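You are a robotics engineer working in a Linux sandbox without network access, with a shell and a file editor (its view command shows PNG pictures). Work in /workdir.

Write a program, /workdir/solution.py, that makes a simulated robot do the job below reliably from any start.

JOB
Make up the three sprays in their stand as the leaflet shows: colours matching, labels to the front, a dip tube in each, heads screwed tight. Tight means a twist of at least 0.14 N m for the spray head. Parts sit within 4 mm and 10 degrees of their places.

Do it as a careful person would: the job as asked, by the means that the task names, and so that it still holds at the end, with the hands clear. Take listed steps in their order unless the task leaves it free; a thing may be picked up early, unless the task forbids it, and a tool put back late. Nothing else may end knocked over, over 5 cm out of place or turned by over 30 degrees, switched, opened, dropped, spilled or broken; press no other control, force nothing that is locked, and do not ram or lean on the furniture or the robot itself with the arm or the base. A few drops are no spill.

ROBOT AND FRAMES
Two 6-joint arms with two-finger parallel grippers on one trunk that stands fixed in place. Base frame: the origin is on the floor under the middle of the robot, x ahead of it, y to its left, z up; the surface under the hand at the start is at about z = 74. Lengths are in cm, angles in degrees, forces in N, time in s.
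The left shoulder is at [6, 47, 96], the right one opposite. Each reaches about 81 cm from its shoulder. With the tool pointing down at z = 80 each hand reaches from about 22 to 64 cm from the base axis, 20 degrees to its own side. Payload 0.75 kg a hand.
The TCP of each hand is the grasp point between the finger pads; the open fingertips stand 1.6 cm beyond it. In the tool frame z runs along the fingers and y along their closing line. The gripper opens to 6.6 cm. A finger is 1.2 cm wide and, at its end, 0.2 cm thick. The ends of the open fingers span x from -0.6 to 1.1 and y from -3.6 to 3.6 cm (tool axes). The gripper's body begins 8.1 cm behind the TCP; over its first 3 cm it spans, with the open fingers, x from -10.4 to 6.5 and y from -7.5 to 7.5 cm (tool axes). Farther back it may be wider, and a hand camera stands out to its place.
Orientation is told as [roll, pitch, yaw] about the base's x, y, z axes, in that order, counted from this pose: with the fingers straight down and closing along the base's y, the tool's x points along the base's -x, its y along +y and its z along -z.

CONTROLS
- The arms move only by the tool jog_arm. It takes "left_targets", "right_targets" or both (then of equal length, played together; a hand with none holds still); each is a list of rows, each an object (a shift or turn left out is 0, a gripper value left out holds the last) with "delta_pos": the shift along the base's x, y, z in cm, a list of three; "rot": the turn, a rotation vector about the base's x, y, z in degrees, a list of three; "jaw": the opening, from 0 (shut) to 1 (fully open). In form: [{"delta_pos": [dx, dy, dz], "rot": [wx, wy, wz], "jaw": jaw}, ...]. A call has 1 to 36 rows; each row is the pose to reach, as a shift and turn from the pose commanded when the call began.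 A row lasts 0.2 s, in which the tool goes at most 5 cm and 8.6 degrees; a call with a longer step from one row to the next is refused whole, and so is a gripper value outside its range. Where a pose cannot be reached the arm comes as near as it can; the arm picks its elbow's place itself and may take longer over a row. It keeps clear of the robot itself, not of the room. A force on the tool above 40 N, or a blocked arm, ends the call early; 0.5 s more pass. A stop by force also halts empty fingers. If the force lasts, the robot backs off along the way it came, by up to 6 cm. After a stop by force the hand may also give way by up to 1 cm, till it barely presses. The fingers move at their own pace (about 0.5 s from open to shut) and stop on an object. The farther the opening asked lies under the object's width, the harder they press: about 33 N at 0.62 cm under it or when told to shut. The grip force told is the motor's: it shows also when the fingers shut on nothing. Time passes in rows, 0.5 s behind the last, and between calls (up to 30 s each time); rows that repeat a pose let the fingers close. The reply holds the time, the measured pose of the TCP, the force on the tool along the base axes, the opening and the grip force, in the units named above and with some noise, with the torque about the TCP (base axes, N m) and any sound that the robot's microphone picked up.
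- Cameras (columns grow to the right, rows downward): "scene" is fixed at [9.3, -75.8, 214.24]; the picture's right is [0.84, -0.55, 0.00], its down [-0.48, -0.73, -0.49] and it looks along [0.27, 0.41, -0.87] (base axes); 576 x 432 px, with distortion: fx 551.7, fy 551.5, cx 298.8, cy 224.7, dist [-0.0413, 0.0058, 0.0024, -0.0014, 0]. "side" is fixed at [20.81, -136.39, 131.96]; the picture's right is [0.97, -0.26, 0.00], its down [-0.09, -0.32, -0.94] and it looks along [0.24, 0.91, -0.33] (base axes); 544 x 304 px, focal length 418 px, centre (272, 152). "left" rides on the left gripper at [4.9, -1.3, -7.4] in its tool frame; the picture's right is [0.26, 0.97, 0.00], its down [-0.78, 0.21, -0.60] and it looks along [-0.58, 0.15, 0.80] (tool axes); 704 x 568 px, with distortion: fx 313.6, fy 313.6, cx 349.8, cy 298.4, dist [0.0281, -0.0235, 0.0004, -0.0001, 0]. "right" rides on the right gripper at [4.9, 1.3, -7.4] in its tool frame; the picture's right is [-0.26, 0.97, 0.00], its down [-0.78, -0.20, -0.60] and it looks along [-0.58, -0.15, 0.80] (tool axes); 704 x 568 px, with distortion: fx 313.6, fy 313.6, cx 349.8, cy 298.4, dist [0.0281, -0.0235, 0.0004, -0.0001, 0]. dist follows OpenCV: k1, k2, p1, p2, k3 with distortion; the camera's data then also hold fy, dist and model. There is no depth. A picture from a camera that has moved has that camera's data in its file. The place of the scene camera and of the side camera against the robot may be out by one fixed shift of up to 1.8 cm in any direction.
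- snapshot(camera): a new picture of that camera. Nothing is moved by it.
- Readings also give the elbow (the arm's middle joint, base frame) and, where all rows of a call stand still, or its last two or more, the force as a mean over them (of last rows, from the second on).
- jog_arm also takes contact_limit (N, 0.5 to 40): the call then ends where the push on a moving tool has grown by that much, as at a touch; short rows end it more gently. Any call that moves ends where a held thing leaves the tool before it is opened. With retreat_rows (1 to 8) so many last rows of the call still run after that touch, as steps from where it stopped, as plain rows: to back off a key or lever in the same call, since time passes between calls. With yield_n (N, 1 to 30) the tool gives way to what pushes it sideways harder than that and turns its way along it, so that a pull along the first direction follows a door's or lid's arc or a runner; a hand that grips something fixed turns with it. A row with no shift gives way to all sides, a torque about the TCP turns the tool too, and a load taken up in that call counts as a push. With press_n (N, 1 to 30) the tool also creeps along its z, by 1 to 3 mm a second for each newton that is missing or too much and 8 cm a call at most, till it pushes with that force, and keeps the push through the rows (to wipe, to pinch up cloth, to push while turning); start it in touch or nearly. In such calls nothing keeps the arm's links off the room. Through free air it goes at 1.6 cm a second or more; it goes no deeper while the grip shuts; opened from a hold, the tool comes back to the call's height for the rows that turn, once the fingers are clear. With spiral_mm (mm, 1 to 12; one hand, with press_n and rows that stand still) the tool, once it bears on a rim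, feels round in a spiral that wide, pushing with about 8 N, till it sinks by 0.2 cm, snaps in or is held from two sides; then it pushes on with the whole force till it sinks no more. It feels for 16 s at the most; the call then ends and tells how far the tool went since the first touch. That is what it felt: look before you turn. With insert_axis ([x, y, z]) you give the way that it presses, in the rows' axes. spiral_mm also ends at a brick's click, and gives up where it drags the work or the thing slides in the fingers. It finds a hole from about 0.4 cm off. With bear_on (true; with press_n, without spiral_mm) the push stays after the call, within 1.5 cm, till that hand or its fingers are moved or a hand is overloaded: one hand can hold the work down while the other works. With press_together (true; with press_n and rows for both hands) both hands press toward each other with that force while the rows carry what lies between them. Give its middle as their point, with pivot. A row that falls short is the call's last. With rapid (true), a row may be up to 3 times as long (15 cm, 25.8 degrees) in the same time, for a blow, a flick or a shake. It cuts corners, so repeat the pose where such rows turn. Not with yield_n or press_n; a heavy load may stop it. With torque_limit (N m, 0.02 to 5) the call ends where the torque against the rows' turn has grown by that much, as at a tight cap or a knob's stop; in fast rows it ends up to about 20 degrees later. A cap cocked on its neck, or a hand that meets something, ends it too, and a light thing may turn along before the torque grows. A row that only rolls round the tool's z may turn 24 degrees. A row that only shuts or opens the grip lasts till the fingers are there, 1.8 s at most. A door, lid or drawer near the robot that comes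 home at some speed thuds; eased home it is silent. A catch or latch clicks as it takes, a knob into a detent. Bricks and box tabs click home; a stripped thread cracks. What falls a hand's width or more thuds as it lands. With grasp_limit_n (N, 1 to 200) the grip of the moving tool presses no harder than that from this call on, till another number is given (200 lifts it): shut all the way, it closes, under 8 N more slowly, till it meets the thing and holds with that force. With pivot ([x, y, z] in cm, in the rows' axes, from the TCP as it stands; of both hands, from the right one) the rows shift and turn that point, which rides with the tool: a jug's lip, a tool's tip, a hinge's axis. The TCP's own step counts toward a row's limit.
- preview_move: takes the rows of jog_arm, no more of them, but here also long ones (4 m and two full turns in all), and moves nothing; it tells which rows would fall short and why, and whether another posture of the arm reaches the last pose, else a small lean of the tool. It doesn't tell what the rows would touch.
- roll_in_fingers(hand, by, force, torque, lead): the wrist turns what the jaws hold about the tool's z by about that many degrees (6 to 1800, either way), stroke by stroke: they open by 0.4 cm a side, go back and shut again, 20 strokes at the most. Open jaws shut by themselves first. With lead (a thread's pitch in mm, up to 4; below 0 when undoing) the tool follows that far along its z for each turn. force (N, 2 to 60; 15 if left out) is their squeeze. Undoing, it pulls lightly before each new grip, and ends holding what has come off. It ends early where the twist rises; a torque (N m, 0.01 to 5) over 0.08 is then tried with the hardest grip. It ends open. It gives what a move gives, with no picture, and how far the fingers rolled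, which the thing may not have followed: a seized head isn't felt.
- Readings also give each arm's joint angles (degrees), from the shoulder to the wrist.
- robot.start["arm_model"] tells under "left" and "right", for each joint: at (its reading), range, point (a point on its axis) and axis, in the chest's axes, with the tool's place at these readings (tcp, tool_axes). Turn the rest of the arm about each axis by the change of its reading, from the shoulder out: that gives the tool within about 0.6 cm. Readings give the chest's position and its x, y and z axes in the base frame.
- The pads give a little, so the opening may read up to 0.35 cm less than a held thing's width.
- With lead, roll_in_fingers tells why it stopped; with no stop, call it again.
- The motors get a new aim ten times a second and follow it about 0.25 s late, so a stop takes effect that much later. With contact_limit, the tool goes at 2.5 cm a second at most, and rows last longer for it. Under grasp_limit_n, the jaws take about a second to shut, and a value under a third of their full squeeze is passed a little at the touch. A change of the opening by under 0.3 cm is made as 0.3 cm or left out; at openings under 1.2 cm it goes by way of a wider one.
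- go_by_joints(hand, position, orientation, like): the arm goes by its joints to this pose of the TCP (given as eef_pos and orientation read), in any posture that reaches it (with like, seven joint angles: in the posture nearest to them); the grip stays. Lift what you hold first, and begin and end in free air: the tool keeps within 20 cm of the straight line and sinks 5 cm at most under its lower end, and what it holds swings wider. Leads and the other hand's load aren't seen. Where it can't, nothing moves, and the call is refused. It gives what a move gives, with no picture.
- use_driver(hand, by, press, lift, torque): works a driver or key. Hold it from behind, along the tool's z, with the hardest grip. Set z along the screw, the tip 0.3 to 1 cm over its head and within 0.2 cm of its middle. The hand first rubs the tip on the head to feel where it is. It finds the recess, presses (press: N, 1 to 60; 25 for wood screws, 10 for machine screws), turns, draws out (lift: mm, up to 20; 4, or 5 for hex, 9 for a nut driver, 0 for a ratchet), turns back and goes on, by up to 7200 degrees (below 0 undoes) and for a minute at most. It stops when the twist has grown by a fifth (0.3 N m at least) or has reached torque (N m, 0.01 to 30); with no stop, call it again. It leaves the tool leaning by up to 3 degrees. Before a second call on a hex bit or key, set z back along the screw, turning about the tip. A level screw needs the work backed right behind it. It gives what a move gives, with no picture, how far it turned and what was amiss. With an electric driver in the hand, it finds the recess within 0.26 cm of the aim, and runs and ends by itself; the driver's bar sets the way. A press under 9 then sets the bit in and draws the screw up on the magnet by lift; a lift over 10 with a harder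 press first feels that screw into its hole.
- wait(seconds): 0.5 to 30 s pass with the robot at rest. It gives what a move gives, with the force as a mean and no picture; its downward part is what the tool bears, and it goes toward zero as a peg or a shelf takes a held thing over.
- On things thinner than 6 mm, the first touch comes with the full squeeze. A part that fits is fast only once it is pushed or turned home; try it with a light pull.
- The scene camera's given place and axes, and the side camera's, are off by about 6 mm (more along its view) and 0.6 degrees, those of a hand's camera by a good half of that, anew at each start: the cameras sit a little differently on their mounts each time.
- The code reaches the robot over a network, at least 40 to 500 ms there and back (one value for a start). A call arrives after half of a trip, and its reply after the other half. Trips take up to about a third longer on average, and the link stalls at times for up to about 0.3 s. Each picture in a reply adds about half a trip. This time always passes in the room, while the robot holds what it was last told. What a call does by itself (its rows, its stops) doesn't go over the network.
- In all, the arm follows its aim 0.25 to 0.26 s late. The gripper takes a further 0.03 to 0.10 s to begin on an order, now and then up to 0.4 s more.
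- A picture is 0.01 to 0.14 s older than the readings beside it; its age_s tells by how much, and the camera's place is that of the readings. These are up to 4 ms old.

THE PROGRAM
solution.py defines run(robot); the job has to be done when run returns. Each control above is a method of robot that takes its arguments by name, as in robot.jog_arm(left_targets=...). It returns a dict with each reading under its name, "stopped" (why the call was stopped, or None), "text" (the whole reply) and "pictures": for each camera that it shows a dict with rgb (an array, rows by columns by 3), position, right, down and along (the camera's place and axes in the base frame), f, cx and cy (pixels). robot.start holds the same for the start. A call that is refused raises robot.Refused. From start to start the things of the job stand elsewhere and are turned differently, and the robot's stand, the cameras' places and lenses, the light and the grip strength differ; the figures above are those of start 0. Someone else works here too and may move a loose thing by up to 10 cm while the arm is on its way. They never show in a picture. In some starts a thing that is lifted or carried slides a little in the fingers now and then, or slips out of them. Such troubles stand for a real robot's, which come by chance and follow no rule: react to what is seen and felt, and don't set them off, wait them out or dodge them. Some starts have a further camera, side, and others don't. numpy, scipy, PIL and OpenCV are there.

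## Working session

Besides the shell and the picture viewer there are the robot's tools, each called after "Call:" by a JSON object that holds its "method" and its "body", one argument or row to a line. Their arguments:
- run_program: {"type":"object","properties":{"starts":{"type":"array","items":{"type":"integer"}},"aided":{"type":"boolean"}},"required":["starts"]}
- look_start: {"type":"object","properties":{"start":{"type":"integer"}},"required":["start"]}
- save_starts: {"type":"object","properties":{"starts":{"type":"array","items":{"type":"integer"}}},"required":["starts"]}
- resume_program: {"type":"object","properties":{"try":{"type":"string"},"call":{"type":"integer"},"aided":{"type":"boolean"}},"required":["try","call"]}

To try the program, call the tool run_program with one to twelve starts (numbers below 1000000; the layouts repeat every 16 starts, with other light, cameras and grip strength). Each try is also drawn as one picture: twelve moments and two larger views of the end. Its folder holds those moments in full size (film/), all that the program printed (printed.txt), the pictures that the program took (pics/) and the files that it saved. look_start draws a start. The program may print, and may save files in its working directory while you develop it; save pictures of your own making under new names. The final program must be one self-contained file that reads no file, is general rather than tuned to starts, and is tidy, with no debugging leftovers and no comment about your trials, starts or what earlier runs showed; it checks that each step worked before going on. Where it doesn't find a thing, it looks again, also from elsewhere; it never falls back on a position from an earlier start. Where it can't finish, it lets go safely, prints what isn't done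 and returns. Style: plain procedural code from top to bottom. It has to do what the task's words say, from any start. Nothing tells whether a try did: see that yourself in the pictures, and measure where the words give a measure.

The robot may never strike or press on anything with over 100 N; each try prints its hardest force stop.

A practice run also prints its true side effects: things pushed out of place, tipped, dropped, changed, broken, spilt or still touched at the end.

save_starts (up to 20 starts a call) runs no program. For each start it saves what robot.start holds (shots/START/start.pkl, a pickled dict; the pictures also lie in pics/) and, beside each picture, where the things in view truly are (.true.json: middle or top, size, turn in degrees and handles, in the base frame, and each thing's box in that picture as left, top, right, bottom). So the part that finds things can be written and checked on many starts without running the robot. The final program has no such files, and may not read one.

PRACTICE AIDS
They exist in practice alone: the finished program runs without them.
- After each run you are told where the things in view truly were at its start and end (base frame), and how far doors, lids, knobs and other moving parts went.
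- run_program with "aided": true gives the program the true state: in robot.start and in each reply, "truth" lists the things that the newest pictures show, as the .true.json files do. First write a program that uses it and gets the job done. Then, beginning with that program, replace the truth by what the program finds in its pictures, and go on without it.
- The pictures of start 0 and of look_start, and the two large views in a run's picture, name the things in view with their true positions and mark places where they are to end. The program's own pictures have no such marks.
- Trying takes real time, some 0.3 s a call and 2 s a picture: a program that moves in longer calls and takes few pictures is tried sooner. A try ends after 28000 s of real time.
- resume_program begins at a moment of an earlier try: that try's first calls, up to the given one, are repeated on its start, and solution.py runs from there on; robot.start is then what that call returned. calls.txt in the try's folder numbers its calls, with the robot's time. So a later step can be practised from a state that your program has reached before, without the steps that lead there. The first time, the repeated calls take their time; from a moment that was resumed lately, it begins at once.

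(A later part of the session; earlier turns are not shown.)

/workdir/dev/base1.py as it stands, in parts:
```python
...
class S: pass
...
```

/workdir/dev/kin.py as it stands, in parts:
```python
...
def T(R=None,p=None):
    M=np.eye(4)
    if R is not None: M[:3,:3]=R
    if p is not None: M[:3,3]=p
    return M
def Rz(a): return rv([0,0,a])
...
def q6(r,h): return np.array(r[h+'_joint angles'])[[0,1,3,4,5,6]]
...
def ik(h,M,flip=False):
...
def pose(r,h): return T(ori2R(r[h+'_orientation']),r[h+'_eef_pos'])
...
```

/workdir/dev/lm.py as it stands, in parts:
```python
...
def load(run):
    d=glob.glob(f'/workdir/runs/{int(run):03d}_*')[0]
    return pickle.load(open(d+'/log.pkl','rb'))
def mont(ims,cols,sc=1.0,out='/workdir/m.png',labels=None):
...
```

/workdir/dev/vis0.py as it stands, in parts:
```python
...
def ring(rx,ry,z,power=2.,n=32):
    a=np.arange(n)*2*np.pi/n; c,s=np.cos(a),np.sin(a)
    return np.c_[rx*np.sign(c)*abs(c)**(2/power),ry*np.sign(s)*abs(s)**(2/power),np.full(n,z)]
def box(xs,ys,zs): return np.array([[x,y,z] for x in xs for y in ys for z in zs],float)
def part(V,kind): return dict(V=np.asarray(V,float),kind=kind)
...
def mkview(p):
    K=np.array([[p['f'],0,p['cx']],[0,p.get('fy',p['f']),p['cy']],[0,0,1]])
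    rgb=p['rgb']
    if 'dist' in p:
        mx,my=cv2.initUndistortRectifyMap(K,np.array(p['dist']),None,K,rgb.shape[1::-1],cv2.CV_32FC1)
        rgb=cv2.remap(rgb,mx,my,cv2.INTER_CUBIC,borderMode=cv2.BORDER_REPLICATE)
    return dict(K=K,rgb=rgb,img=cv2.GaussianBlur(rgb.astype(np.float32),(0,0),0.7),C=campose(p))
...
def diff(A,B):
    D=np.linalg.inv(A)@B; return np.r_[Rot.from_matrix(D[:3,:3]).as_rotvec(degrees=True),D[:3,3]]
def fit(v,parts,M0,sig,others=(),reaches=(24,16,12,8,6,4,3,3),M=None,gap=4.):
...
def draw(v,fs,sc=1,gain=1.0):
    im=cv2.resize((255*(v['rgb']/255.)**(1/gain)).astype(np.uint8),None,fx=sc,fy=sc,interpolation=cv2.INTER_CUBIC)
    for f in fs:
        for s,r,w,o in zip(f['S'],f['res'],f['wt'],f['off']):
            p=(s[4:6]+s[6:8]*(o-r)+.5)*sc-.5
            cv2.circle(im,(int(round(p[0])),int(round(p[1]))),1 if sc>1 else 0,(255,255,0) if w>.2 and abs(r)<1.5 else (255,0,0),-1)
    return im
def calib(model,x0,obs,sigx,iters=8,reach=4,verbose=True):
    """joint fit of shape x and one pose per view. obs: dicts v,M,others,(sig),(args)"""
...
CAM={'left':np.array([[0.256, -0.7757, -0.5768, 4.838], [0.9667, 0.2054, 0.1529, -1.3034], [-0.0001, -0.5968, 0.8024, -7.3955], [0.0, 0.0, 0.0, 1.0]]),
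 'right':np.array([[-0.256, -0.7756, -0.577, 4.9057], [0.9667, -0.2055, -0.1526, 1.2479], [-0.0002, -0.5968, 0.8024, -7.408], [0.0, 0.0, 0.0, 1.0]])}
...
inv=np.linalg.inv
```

View /workdir/m.png

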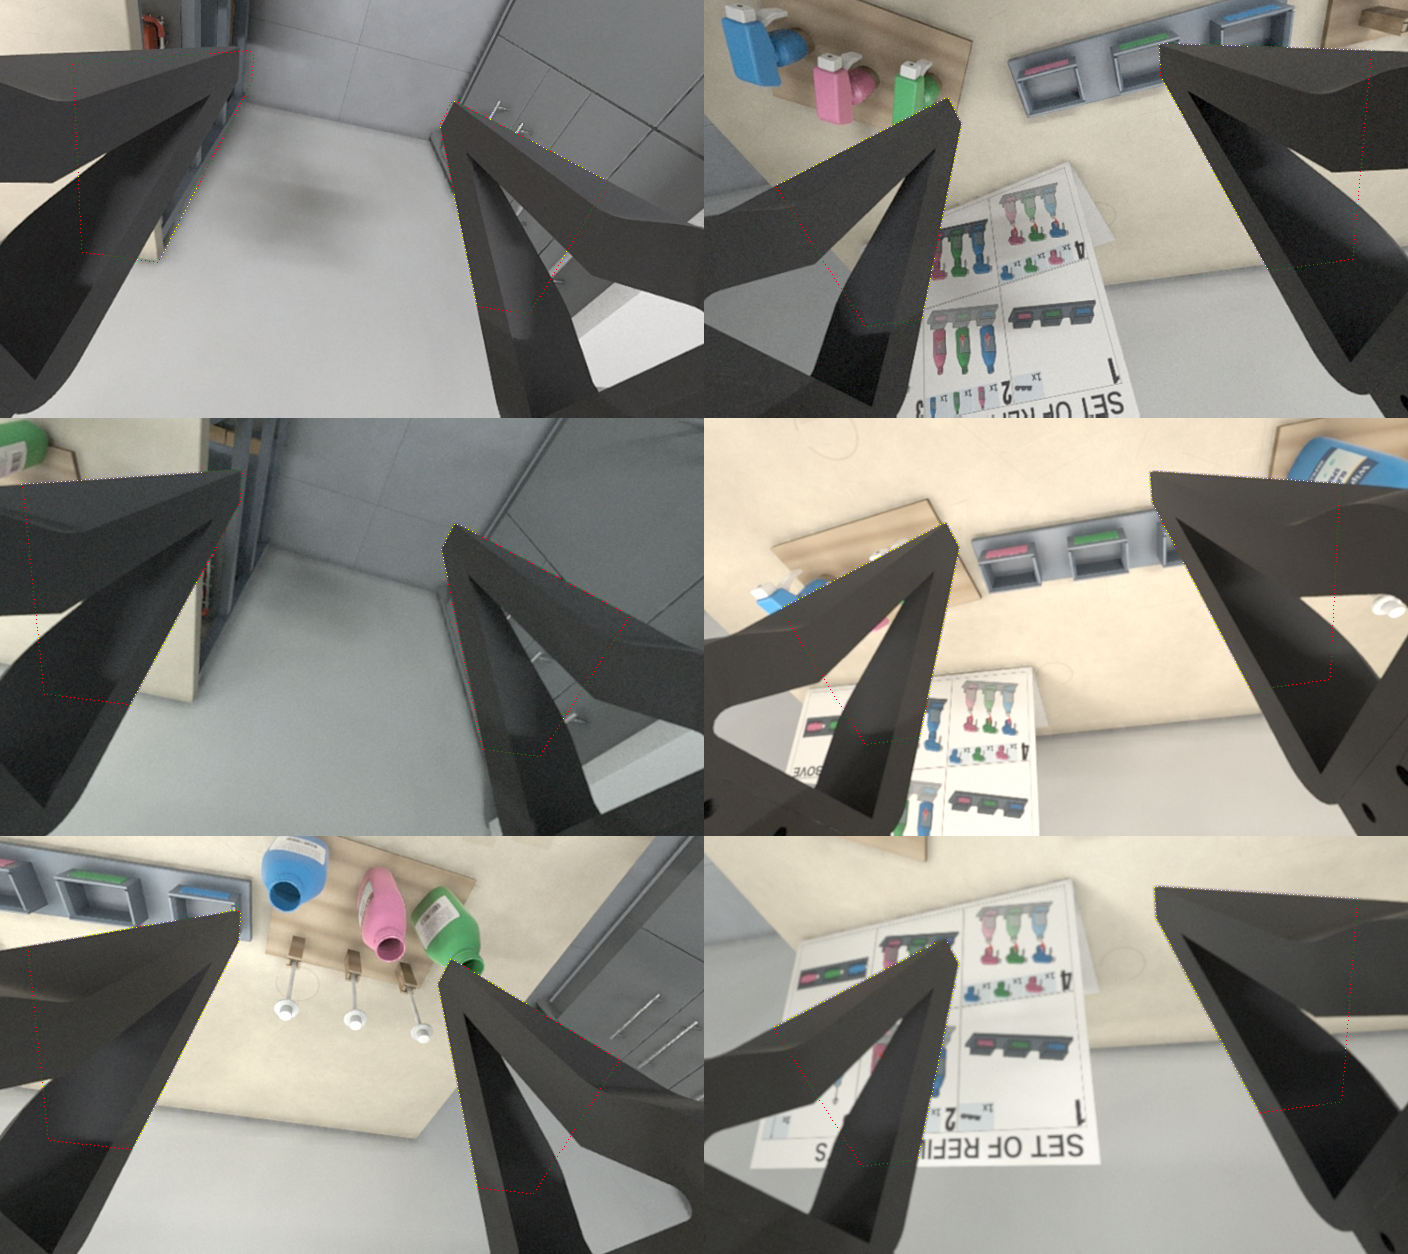

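```bash
cd /workdir; cat > dev/models0.py <<'EOF'
from vis0 import *
XF=[0.834, -0.164, 1.496, -0.0, 0.156, -2.022, 0.486, 1.801, 1.912]
def fingers(x,gap):
    xa,xb,zt,y0,t,cx,cy,dx,dy=x
    ps=[]
    for s in(-1,1):
        V=np.array([[xa,y0,zt],[xb,y0,zt],[xa,y0+t,zt],[xb,y0+t,zt],[cx,cy,-4],[dx,dy,-3.],[cx,cy+1.5,-4],[dx,cy,-3.]])
        V[:,1]=s*(V[:,1]+gap/2); ps.append(part(V,'black'))
        V=np.array([[1.6,1.8,-2.5],[1.6,.3,-2.5],[-1.7,.3,-3],[-1.7,1.8,-3],[-3.2,.5,-7.],[-3.2,4,-7],[3.7,.6,-5.3],[3.7,4,-5.3],[3.7,.6,-7],[3.7,4,-7]])
        V[:,1]=s*(V[:,1]+gap/2); ps.append(part(V,None))
    return ps
def fingermodel(gap): return fingers(XF,gap)
def mount(v,h,gap=6.6):
    return fit(v,fingermodel(gap),inv(CAM[h]),[.3,.3,.3,.3,.3,.3],reaches=(30,24,16,12,8,4,3))
XS=[15.8,4,1.2,11.4,3.56,2.48,4.2,2.63,1.87,3.48,.05,0]
def stand(x):
    L,W,t,p,a,b,H,la,z0,z1,pt,z00=x
    ps=[part(box(np.linspace(-L,L,17),[-W,W],[z00,t]),'grey')]
    for k,c in zip((-1,0,1),('blue','green','pink')):
        ps.append(part(box([k*p-a,k*p+a],[-b,b],[t,H]),'grey'))
        ps.append(part(box([k*p-la,k*p+la],[-b-pt,-b+.01],[z0,z1]),c))
    return ps
XB=[2.95,1.85,3.,.25,.25,8.8,2.75,1.82,10.,2.1,1.6,11.3,1.4,1.3,12.2,1.3,14.2,2.6,2.2]
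def bottle(x,c):
    a,b,pw,cr,cz,z1,a2,b2,z2,a3,b3,z3,a4,b4,z4,rn,H,pw2,pw3=x
    body=np.vstack([ring(a-cr,b-cr,0,pw),ring(a,b,cz,pw),ring(a,b,z1,pw),ring(a2,b2,z2,pw2),ring(a3,b3,z3,pw3),ring(a4,b4,z4,2)])
    return [part(body,c),part(np.vstack([ring(rn,rn,z4-.1),ring(rn,rn,H)]),c)]
def truthpose(t):
    return T(Rz(t['yaw']),[t['centre'][0],t['centre'][1],t['foot_top_z'][0]])
EOF
cat > dev/calstand.py <<'EOF'
import sys,pickle; sys.path.insert(0,'dev')
from models0 import *
from lm import *
np.set_printoptions(precision=2,suppress=True,linewidth=200)
L=load(5); S=T(Rz(-88),[45.6,-13,74]); obs=[]
F=mount(mkview(L[1]['pic']),'right'); print(diff(inv(CAM['right']),F['M']),F['share'])
for i in [0,1,3,4,5,6,7,8,9,10,11,12]:
    v=mkview(L[i]['pic']); oth=[(fingermodel(6.6),F['M'])]; M0=inv(v['C'])@S
    best=None
    for d in [(0,0,0),(1,0,0),(-1,0,0),(0,1,0),(0,-1,0)]:
        f=fit(v,stand(XS),M0@T(None,d),[4,4,4,1.5,1.5,1],oth,reaches=(40,30,24,16,12,8,6,4))
        if best is None or f['share']>best['share']: best=f
    obs.append(dict(v=v,M=best['M'],others=oth,i=i))
x=calib(stand,XS,obs,[.001,.3,.5,.5,.5,.5,.5,.5,.5,.5,.05,.001],iters=12,reach=8)
for o in obs:
    r=L[o['i']]['read']; Tt=S@inv(o['M'])@F['M']; Pr=pose(r,'right')
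    print(o['i'],'%.2f'%o['fit']['share'],'tool err',diff(Pr,Tt),'world',Tt[:3,3]-Pr[:3,3],Rot.from_matrix(Tt[:3,:3]@Pr[:3,:3].T).as_rotvec(degrees=True),'dq',ik('right',Tt)-q6(r,'right'),q6(r,'right'))
mont([draw(o['v'],[o['fit']],1,1.4)[:400] for o in obs[2:8]],2)
EOF
python3 dev/calstand.py
```

```text
[ 0.05  0.05 -0.1   0.41  0.09  0.11] 0.7168674698795181
0 share 0.843 rms 0.474 [15.8, 3.991, 0.833, 11.304, 3.54, 2.488, 3.884, 2.605, 1.584, 3.139, 0.075, 0.0]
6 share 0.876 rms 0.331 [15.8, 3.984, 0.832, 11.268, 3.542, 2.504, 3.88, 2.598, 1.612, 3.16, 0.076, 0.0]
11 share 0.877 rms 0.331 [15.8, 3.983, 0.829, 11.262, 3.54, 2.502, 3.88, 2.597, 1.613, 3.162, 0.076, 0.0]
sd [0.001, 0.011, 0.078, 0.023, 0.009, 0.011, 0.07, 0.012, 0.069, 0.069, 0.013, 0.001]
0 0.91 tool err [-0.05  3.07 -1.04  0.15 -0.45  0.19] world [-0.16 -0.45 -0.19] [0.06 3.08 1.01] dq [-1.16  0.58 -0.62  2.11  2.12 -2.44] [46.7 21.7 76.9 -0.1 82.1 46.7]
1 0.91 tool err [-0.39  3.39 -0.67 -0.03 -0.56  0.2 ] world [ 0.03 -0.56 -0.2 ] [0.38 3.38 0.69] dq [-1.51  0.82 -1.03  2.6   2.42 -2.94] [43.6 31.5 77.9 -0.2 70.1 43.5]
3 0.94 tool err [-0.81  3.77 -0.97 -0.18 -0.61  0.15] world [ 0.18 -0.61 -0.15] [0.8  3.76 1.  ] dq [-1.81  1.37 -2.15  3.06  3.28 -3.39] [39.2 35.4 67.4 -0.6 76.1 39.5]
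4 0.78 tool err [-0.53  3.23 -0.57 -0.04 -0.56  0.26] world [ 0.05 -0.55 -0.27] [0.53 3.23 0.61] dq [-1.44  1.16 -1.68  2.57  2.81 -2.83] [38.2 42.9 68.4 -0.6 67.2 38.5]
5 0.82 tool err [ 2.95  0.74  0.63 -0.4  -1.5   0.93] world [ 0.86 -1.51 -0.5 ] [-2.03  0.72 -2.23] dq [-1.5   0.84 -0.69  0.95  1.89 -1.23] [ 51.1  30.4 103.8 -53.4  35.1  93.2]
6 0.89 tool err [ 3.53 -1.32  0.2  -0.84 -1.65  1.15] world [ 1.42 -1.64 -0.09] [-2.05 -1.28 -2.9 ] dq [-1.68  0.95 -0.8   0.3   2.51 -0.87] [ 55.3  32.8 109.6 -87.8  39.6 129.5]
7 0.78 tool err [-2.33  1.13  0.9   0.38 -0.72  0.35] world [ 0.4  -0.61 -0.5 ] [0.91 2.56 0.39] dq [-2.08  0.89 -0.97  8.06  2.51 -8.59] [ 37.6  27.2 107.   15.5  16.9 -21.8]
8 0.79 tool err [-1.99 -3.14 -0.34  0.02 -0.34 -0.27] world [ 0.35 -0.16  0.21] [3.18 1.51 1.26] dq [-1.78  1.34 -1.54  3.21  3.57 -3.62] [ 17.8  27.3 100.2  40.7  51.1 -97.6]
9 0.86 tool err [-3.15 -1.2  -0.51  0.47 -0.03  0.21] world [ 0.03 -0.46 -0.23] [1.22 3.12 0.6 ] dq [-1.56  1.09 -1.47  2.85  2.64 -3.29] [ 30.8  34.   85.6   3.2  60.8 -60.8]
10 0.96 tool err [ 0.67  2.92 -0.17  0.06 -0.22  0.37] world [-0.06 -0.22 -0.37] [-0.7   2.91  0.15] dq [-0.55  1.7  -2.45  0.89  3.65 -1.  ] [27.6 34.1 88.6 -0.5 57.5 27.2]
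11 0.99 tool err [ 2.71  1.76  0.11 -0.54 -0.71  0.7 ] world [ 0.03 -1.05 -0.44] [-0.53  2.98 -1.14] dq [-1.65  0.79 -0.9   2.44  1.92 -2.87] [ 38.8  28.8  99.4 -27.4  53.6 100.2]
12 0.93 tool err [-3.12 -1.14 -0.54  0.77 -0.27  0.36] world [-0.07 -0.64 -0.62] [2.37 1.78 1.59] dq [-2.27  0.26  1.33  5.59  0.15 -6.84] [ 33.1  17.1  99.   14.3  46.6 -35.2]
```

View /workdir/m.png

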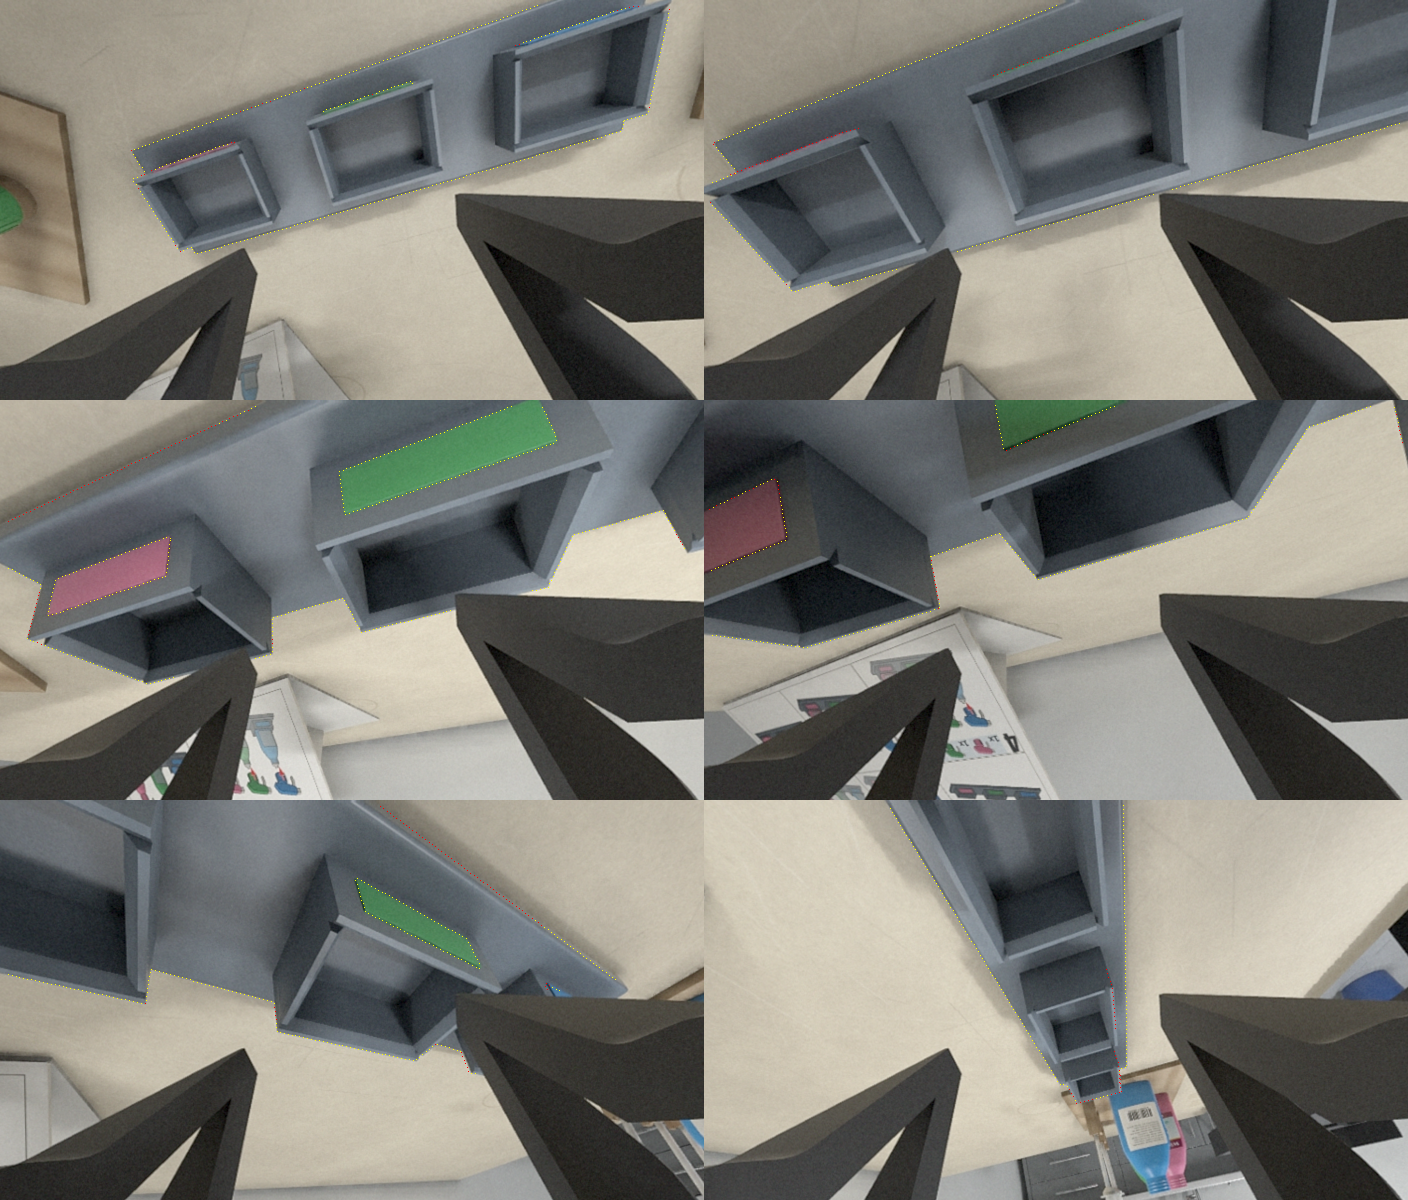

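```bash
cd /workdir; cat > dev/calbottle.py <<'EOF'
import sys,pickle; sys.path.insert(0,'dev')
from models0 import *
from lm import *
np.set_printoptions(precision=2,suppress=True,linewidth=200)
L=load(5); obs=[]
FR=mount(mkview(L[1]['pic']),'right')['M']; FL=mount(mkview(L[14]['pic']),'left')['M']
def tryfit(v,ps,M0,oth,sig=[8,8,15,2,2,2]):
    best=None
    for d in [(0,0,0),(1,0,0),(-1,0,0),(0,1,0),(0,-1,0),(0,0,1),(0,0,-1)]:
        f=fit(v,ps,M0@T(None,d),sig,oth,reaches=(40,30,24,16,12,8,6,4))
        if best is None or f['good']>best['good']: best=f
    return best
def nolabel(M):
    # label zones act as blockers
    return ([part(box([-2.5,2.5],[-1.95,1.95],[3.3,9.6]),None)],M)
for i in range(20,29):
    v=mkview(L[i]['pic']); t=[t for t in L[i]['truth'] if t['name']=='refill bottle' and t['centre'][2]>85][0]
    oth=[(fingermodel(6.6),FR),(fingermodel(2.4),inv(v['C'])@pose(L[i]['read'],'left'))][:1]
    f=tryfit(v,bottle(XB,'green'),inv(v['C'])@truthpose(t),oth)
    obs.append(dict(v=v,M=f['M'],others=oth,args=('green',),i=i))
for i,c,p in [(14,'green',(39,29.7,-164)),(15,'green',(39,29.7,-164)),(16,'green',(39,29.7,-164)),(14,'pink',(37,18.9,7))]:
    v=mkview(L[i]['pic']); oth=[(fingermodel(6.6),FL)]
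    f=tryfit(v,bottle(XB,c),inv(v['C'])@T(Rz(p[2]),[p[0],p[1],74.8]),oth)
    obs.append(dict(v=v,M=f['M'],others=oth,args=(c,),i=i))
L3=load(3); F3=mount(mkview(L3[11]['pictures']['left']),'left')['M']
for i in (10,12):
  for c,p in [('green',(36.1,19.5,155)),('pink',(35.5,11.8,0)),('blue',(32.6,2.7,86))]:
    v=mkview(L3[i]['pictures']['left']); oth=[(fingermodel(6.6),F3)]
    f=tryfit(v,bottle(XB,c),inv(v['C'])@T(Rz(p[2]),[p[0],p[1],74.8]),oth)
    obs.append(dict(v=v,M=f['M'],others=oth,args=(c,),i=i))
sig=[.3]*len(XB); sig[16]=.001; sig[2]=1; sig[17]=sig[18]=.5
x=calib(bottle,XB,obs,sig,iters=12,reach=6)
for o in obs:
    f=o['fit']; W=o['v']['C']@o['M']; print(o['i'],'%.2f %.2f'%(f['share'],f['rms']),W[:3,3],W[:3,2],np.sqrt(np.diag(inv(f['info']))))
def cr(o):
    S=o['fit']['S']; c=S[:,4:6].mean(0).astype(int); im=np.pad(draw(o['v'],[o['fit']],2,1.3),((320,320),(320,320),(0,0)))
    return im[2*c[1]+20:2*c[1]+620,2*c[0]+120:2*c[0]+520][::-1,::-1]
mont([cr(obs[k]) for k in (0,2,4,9,11,13,15,17)],4,.9)
EOF
python3 dev/calbottle.py
```

```text
0 share 0.709 rms 0.583 [2.949, 1.839, 3.029, 0.181, 0.188, 8.571, 2.522, 1.834, 10.055, 1.95, 1.708, 11.296, 1.398, 1.327, 12.215, 1.281, 14.2, 2.564, 2.283]
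6 share 0.786 rms 0.377 [2.931, 1.834, 3.046, 0.215, 0.204, 8.429, 2.489, 1.85, 9.764, 1.976, 1.755, 11.203, 1.356, 1.316, 12.238, 1.271, 14.2, 2.708, 2.285]
11 share 0.785 rms 0.386 [2.923, 1.824, 3.071, 0.255, 0.227, 8.436, 2.483, 1.846, 9.768, 1.969, 1.751, 11.211, 1.351, 1.317, 12.24, 1.266, 14.2, 2.714, 2.282]
sd [0.028, 0.025, 0.122, 0.136, 0.103, 0.099, 0.083, 0.024, 0.212, 0.049, 0.025, 0.081, 0.082, 0.068, 0.091, 0.015, 0.001, 0.166, 0.109]
20 0.92 0.26 [33.89  3.85 93.81] [-0.07 -0.06  1.  ] [2.11 0.29 2.38 0.03 0.16 0.05]
21 0.77 0.29 [33.87  3.67 93.34] [-0.07 -0.04  1.  ] [2.19 1.1  2.76 0.08 0.16 0.06]
22 0.78 0.25 [33.94  3.61 92.48] [-0.07 -0.04  1.  ] [1.12 1.41 1.13 0.11 0.09 0.05]
23 0.79 0.27 [33.76  3.46 92.58] [-0.06 -0.03  1.  ] [0.57 1.94 0.94 0.17 0.05 0.06]
24 0.71 0.57 [33.52  3.18 92.69] [-0.03  0.02  1.  ] [0.34 2.58 4.31 0.24 0.08 0.05]
25 0.80 0.27 [33.64  3.75 93.52] [-0.07 -0.06  1.  ] [2.49 0.63 2.79 0.05 0.17 0.06]
26 0.78 0.24 [33.36  3.64 93.58] [-0.06 -0.05  1.  ] [1.53 1.17 1.53 0.1  0.13 0.05]
27 0.78 0.34 [33.35  3.56 93.53] [-0.05 -0.04  1.  ] [0.97 1.7  1.14 0.15 0.09 0.05]
28 0.75 0.52 [33.07  3.17 93.61] [-0.02  0.    1.  ] [0.35 2.62 4.51 0.27 0.09 0.05]
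14 0.94 0.32 [37.94 28.55 75.25] [0.02 0.04 1.  ] [0.46 0.43 2.23 0.06 0.1  0.16]
15 0.88 0.44 [38.17 28.59 75.19] [0.02 0.04 1.  ] [0.43 0.44 1.81 0.06 0.08 0.12]
16 0.85 0.56 [38.34 28.8  75.16] [0.02 0.04 1.  ] [0.38 0.37 1.67 0.06 0.08 0.05]
14 0.70 0.45 [36.16 17.88 75.81] [0.02 0.04 1.  ] [0.56 0.24 3.27 0.05 0.08 0.15]
10 0.76 0.31 [36.09 18.49 75.39] [-0.03  0.02  1.  ] [1.06 0.78 4.52 0.06 0.12 0.25]
10 0.81 0.50 [35.67 10.81 75.63] [-0.03  0.03  1.  ] [0.53 0.7  3.14 0.07 0.11 0.18]
10 0.69 0.41 [33.16  1.7  75.86] [-0.02  0.04  1.  ] [0.72 0.51 3.38 0.07 0.08 0.17]
12 0.82 0.42 [36.37 18.79 75.1 ] [-0.02  0.01  1.  ] [0.64 0.26 4.11 0.04 0.1  0.13]
12 0.84 0.36 [36.07 11.09 75.38] [-0.02  0.01  1.  ] [0.56 0.72 2.03 0.12 0.1  0.17]
12 0.62 0.55 [33.92  1.36 75.21] [-0.04  0.05  1.  ] [0.31 0.87 1.72 0.2  0.07 0.14]
```

View /workdir/m.png

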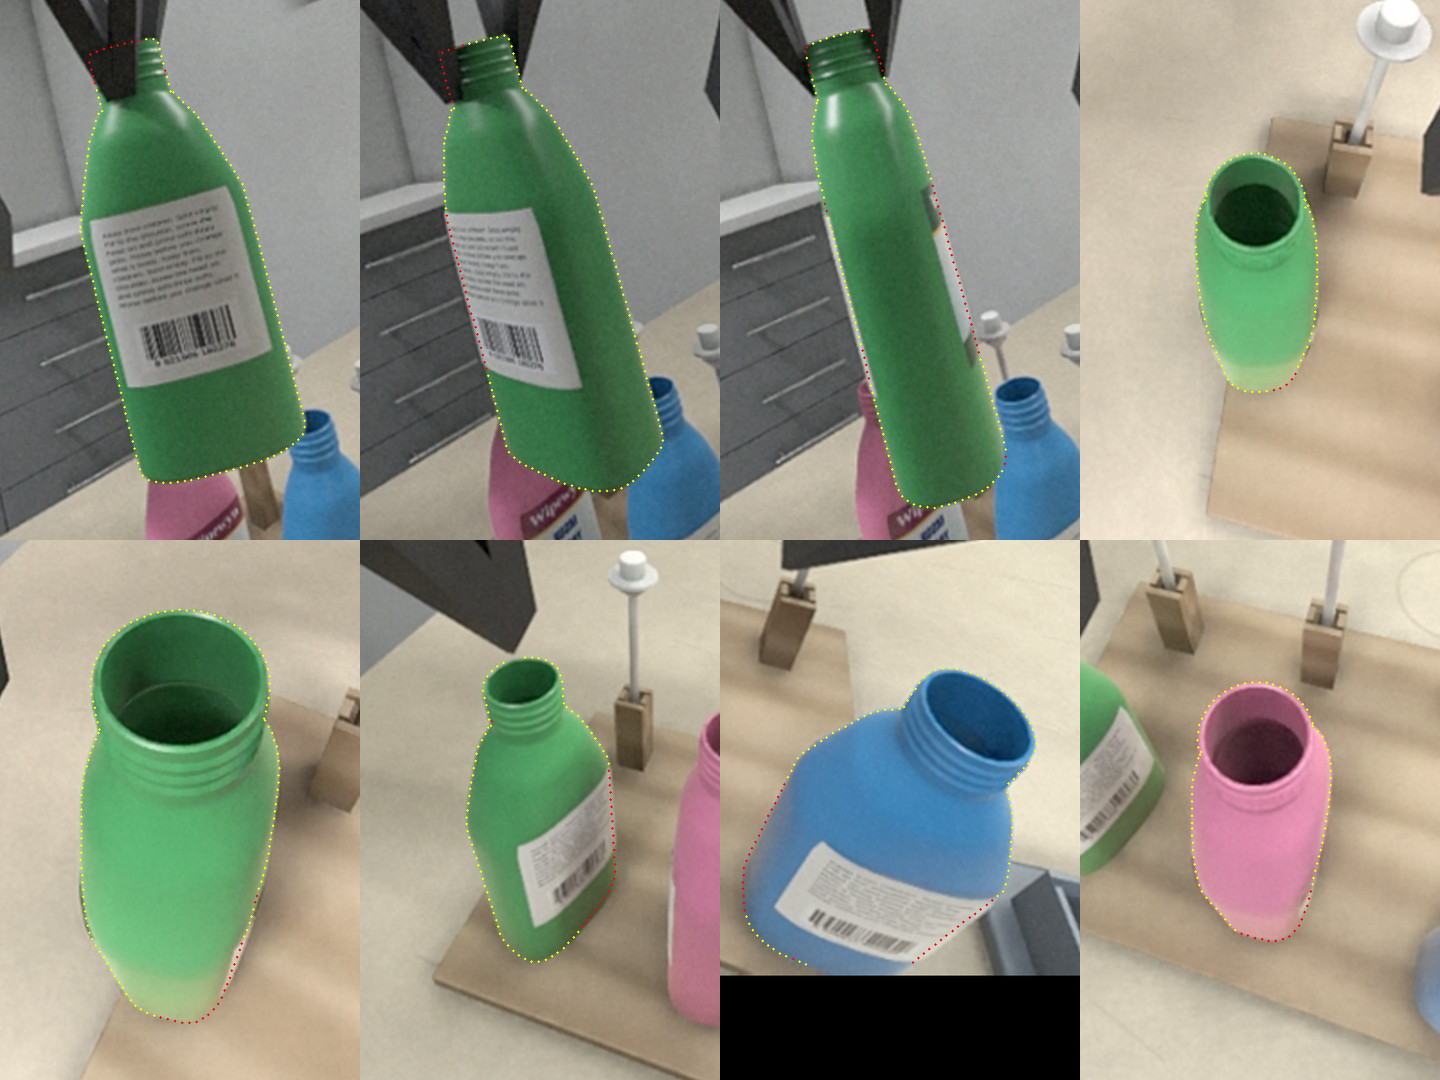

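```bash
cd /workdir; cat >> dev/models0.py <<'EOF'
XS=[15.8,4,1.15,11.27,3.54,2.5,4.2,2.6,1.93,3.48,.076,0]
XB=[2.923, 1.824, 3.071, 0.255, 0.227, 8.436, 2.483, 1.846, 9.768, 1.969, 1.751, 11.211, 1.351, 1.317, 12.24, 1.266, 14.2, 2.714, 2.282]
def slab(profile,w,r):
    P=np.array(profile,float); e=np.roll(P,-1,0)-P; n=np.c_[e[:,1],-e[:,0]]/np.linalg.norm(e,axis=1)[:,None]
    m=n+np.roll(n,1,0); m/=(m*n).sum(1)[:,None]; core=P-r*m
    d=np.array([[x,y,z] for x in(-1,0,1) for y in(-1,0,1) for z in(-1,0,1) if x or y or z],float); d*=r/np.linalg.norm(d,axis=1)[:,None]
    return np.array([[x,y,z]+k for x,z in core for y in(-w+r,w-r) for k in d])
XH=[1.66,3.1,3.4,1.1,1.2,.25, 3.1,4.15,1.9,6.55,1.2,7.0,-4.4,6.9,-4.4,4.8,-.9,4.1, -5.7,5.0,6.7,.85]
def head(x,c):
    rc,z1,z2,rs,w,r=x[:6]; pr=np.reshape(x[6:18],(6,2)); nx,nz0,nz1,nw=x[18:22]
    return [part(np.vstack([ring(rc,rc,0),ring(rc,rc,z1),ring(rs+.1,rs+.1,z2)]),c),part(np.vstack([ring(rs,rs,z2-.1,n=24),ring(rs,rs,4.4,n=24)]),c),
            part(slab(pr,w,r),c),part(slab([(-4.2,nz0),(-4.2,nz1),(nx,nz1),(nx,nz0)],nw,.2),'white'),
            part(box([-3.9,-2.4],[-.65,.65],[.5,4.8]),None)]
XT=[1.2,13.3,13.45,.55,14.4,.25,.6,12.5]
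def tube(x):
    rf,z0,z1,rk,H,rt,rc,zc=x
    return [part(np.vstack([ring(rf,rf,z0),ring(rf,rf,z1)]),'white'),part(np.vstack([ring(rk,rk,z1,n=20),ring(rk,rk,H,n=20)]),'white'),
            part(np.vstack([ring(rt,rt,0,n=12),ring(rt,rt,zc,n=12)]),'white'),part(np.vstack([ring(rt,rt,zc,n=20),ring(rc,rc,z0,n=20)]),'white')]
def tryfit(v,ps,M0,oth,sig=[8,8,15,2,2,2],reaches=(40,30,24,16,12,8,6,4)):
    best=None
    for d in [(0,0,0),(1,0,0),(-1,0,0),(0,1,0),(0,-1,0),(0,0,1),(0,0,-1)]:
        f=fit(v,ps,M0@T(None,d),sig,oth,reaches=reaches)
        if best is None or f['good']>best['good']: best=f
    return best
def cr(o,sc=2,w=400,h=400):
    S=o['fit']['S']; c=((S[:,4:6].max(0)+S[:,4:6].min(0))/2).astype(int); im=np.pad(draw(o['v'],[o['fit']],sc,1.3),((h,h),(w,w),(0,0)))
    return im[sc*c[1]+h//2:sc*c[1]+h*3//2,sc*c[0]+w//2:sc*c[0]+w*3//2][::-1,::-1]
EOF
cat > dev/calhead.py <<'EOF'
import sys,pickle; sys.path.insert(0,'dev')
from models0 import *
from lm import *
np.set_printoptions(precision=2,suppress=True,linewidth=200)
L=load(6); L5=load(5); obs=[]
FR=mount(mkview(L5[1]['pic']),'right')['M']; FL=mount(mkview(L5[14]['pic']),'left')['M']
def hp(t): return truthpose(t)@T(None,[1.3,0,0])
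for i in [6,7,8,9,10,13,14,15,16]:
    v=mkview(L[i]['pic']); t=[t for t in L[i]['truth'] if t['name']=='spray head' and t['centre'][2]>85]
    if not t: continue
    oth=[(fingermodel(6.6),FL)]
    f=tryfit(v,head(XH,'green'),inv(v['C'])@hp(t[0]),oth)
    obs.append(dict(v=v,M=f['M'],others=oth,args=('green',),i=i))
for i,c,p in [(0,'green',(42.1,-39,-34)),(1,'green',(42.1,-39,-34)),(2,'green',(42.1,-39,-34)),(0,'pink',(39.6,-46.4,-34)),(0,'blue',(33.7,-51.6,-34))]:
    v=mkview(L[i]['pic']); oth=[(fingermodel(6.6),FR)]
    f=tryfit(v,head(XH,c),inv(v['C'])@T(Rz(p[2]),[p[0],p[1],76.2])@T(None,[1.3,0,0]),oth)
    obs.append(dict(v=v,M=f['M'],others=oth,args=(c,),i=i))
L3=load(3); F3=mount(mkview(L3[8]['pictures']['right']),'right')['M']
for i in (5,6,7):
  for c,p in [('green',(34.9,-49.5,-32)),('pink',(32.5,-57,-32)),('blue',(26.7,-62.4,-32))]:
    v=mkview(L3[i]['pictures']['right']); oth=[(fingermodel(6.6),F3)]
    f=tryfit(v,head(XH,c),inv(v['C'])@T(Rz(p[2]),[p[0],p[1],76.2])@T(None,[1.3,0,0]),oth)
    obs.append(dict(v=v,M=f['M'],others=oth,args=(c,),i=i))
print([(o['i'],round(fit(o['v'],head(XH,*o['args']),o['M'],[9]*6,o['others'],(3,))['share'],2)) for o in obs])
sig=[.3]*len(XH); sig[11]=.001; sig[5]=.05
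x=calib(head,XH,obs,sig,iters=14,reach=9)
for o in obs:
    f=o['fit']; W=o['v']['C']@o['M']; print(o['i'],'%.2f %.2f'%(f['share'],f['rms']),W[:3,3],W[:3,2],np.sqrt(np.diag(inv(f['info']))))
mont([cr(obs[k],2,480,440) for k in (1,2,4,5,9,10,12,16,19)],3,.9)
EOF
python3 dev/calhead.py
```

```text
[(6, np.float64(0.54)), (7, np.float64(0.56)), (8, np.float64(0.45)), (9, np.float64(0.47)), (10, np.float64(0.58)), (13, np.float64(0.53)), (14, np.float64(0.41)), (15, np.float64(0.41)), (16, np.float64(0.43)), (0, np.float64(0.81)), (1, np.float64(0.8)), (2, np.float64(0.6)), (0, np.float64(0.82)), (0, np.float64(0.86)), (5, np.float64(0.84)), (5, np.float64(0.85)), (5, np.float64(0.67)), (6, np.float64(0.76)), (6, np.float64(0.76)), (6, np.float64(0.52)), (7, np.float64(0.58)), (7, np.float64(0.17)), (7, np.float64(0.59))]
0 share 0.601 rms 0.668 [1.788, 3.076, 3.421, 1.137, 1.245, 0.285, 3.574, 3.966, 2.337, 6.56, 1.564, 7.0, -4.488, 7.135, -4.477, 5.051, -1.165, 4.101, -5.832, 5.303, 6.972, 0.824]
7 share 0.770 rms 0.429 [1.845, 3.1, 3.357, 1.17, 1.197, 0.27, 3.817, 3.806, 2.544, 6.544, 1.57, 7.0, -4.354, 7.106, -4.321, 5.056, -0.996, 4.052, -5.627, 5.282, 6.88, 0.791]
13 share 0.757 rms 0.439 [1.844, 3.091, 3.346, 1.177, 1.195, 0.276, 3.812, 3.807, 2.509, 6.57, 1.506, 7.0, -4.368, 7.089, -4.34, 5.041, -0.971, 4.028, -5.639, 5.229, 6.83, 0.792]
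sd [0.013, 0.038, 0.044, 0.023, 0.013, 0.025, 0.053, 0.051, 0.069, 0.07, 0.134, 0.001, 0.06, 0.065, 0.061, 0.059, 0.264, 0.086, 0.059, 0.086, 0.073, 0.011]
6 0.75 0.54 [30.17 -5.27 91.13] [0.05 0.01 1.  ] [1.84 0.69 2.5  0.03 0.09 0.02]
7 0.76 0.49 [30.08 -5.25 91.08] [0.04 0.04 1.  ] [1.14 0.49 1.64 0.03 0.09 0.02]
8 0.73 0.43 [30.01 -5.26 91.  ] [ 0.08 -0.    1.  ] [0.83 0.43 1.08 0.04 0.06 0.02]
9 0.84 0.55 [30.25 -5.42 91.2 ] [0.11 0.02 0.99] [0.58 0.7  0.58 0.06 0.04 0.02]
10 0.71 0.47 [30.87 -4.97 90.78] [ 0.16 -0.01  0.99] [0.7  1.76 1.08 0.13 0.04 0.03]
13 0.58 0.52 [29.92 -4.82 90.95] [0.09 0.1  0.99] [0.68 0.75 0.54 0.07 0.04 0.04]
14 0.49 0.52 [29.34 -4.02 90.76] [0.13 0.02 0.99] [1.02 0.73 1.03 0.08 0.05 0.03]
15 0.51 0.55 [29.18 -4.09 90.75] [0.14 0.02 0.99] [1.2  0.92 1.3  0.08 0.06 0.03]
16 0.47 0.61 [29.52 -4.75 90.79] [0.15 0.08 0.99] [0.78 0.61 0.68 0.06 0.04 0.04]
0 0.94 0.34 [ 43.82 -40.07  74.82] [-0.01  0.01  1.  ] [0.67 1.67 0.46 0.18 0.07 0.18]
1 0.99 0.32 [ 43.15 -39.63  75.21] [-0.01  0.02  1.  ] [0.38 0.68 0.21 0.08 0.04 0.05]
2 0.90 0.37 [ 42.82 -39.34  75.45] [-0.  0.  1.] [0.3  0.37 0.13 0.04 0.03 0.02]
0 0.94 0.34 [ 41.01 -47.91  74.99] [-0.02  0.01  1.  ] [1.27 1.49 0.92 0.22 0.11 0.26]
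0 0.88 0.26 [ 34.78 -53.3   75.04] [-0.02  0.02  1.  ] [2.35 1.2  1.42 0.17 0.25 0.53]
5 0.97 0.53 [ 35.27 -45.99  74.79] [ 0.04 -0.16  0.99] [1.3  2.   0.54 0.22 0.1  0.39]
5 0.98 0.37 [ 32.7  -54.03  73.81] [ 0.05 -0.15  0.99] [1.19 2.   0.62 0.23 0.09 0.41]
5 0.73 0.21 [ 26.62 -59.65  73.51] [ 0.04 -0.13  0.99] [1.15 2.45 1.64 0.12 0.17 0.54]
6 0.91 0.40 [ 34.98 -47.47  74.94] [ 0.11 -0.16  0.98] [0.55 1.34 0.33 0.15 0.06 0.12]
6 0.89 0.35 [ 32.48 -55.44  74.11] [ 0.05 -0.14  0.99] [0.94 1.2  0.77 0.18 0.08 0.19]
6 0.74 0.45 [ 26.22 -60.95  73.56] [ 0.05 -0.14  0.99] [1.09 0.9  1.06 0.11 0.1  0.15]
7 0.88 0.51 [ 32.63 -49.39  73.13] [ 0.12 -0.12  0.98] [0.94 0.93 0.95 0.16 0.09 0.17]
7 0.15 0.59 [ 29.79 -55.41  73.27] [ 0.7  -0.21  0.69] [27.72  8.81 28.01  0.97  4.18  1.02]
7 0.63 0.39 [ 23.25 -62.5   73.05] [ 0.14 -0.13  0.98] [4.71 2.19 4.31 0.35 0.51 0.26]
```

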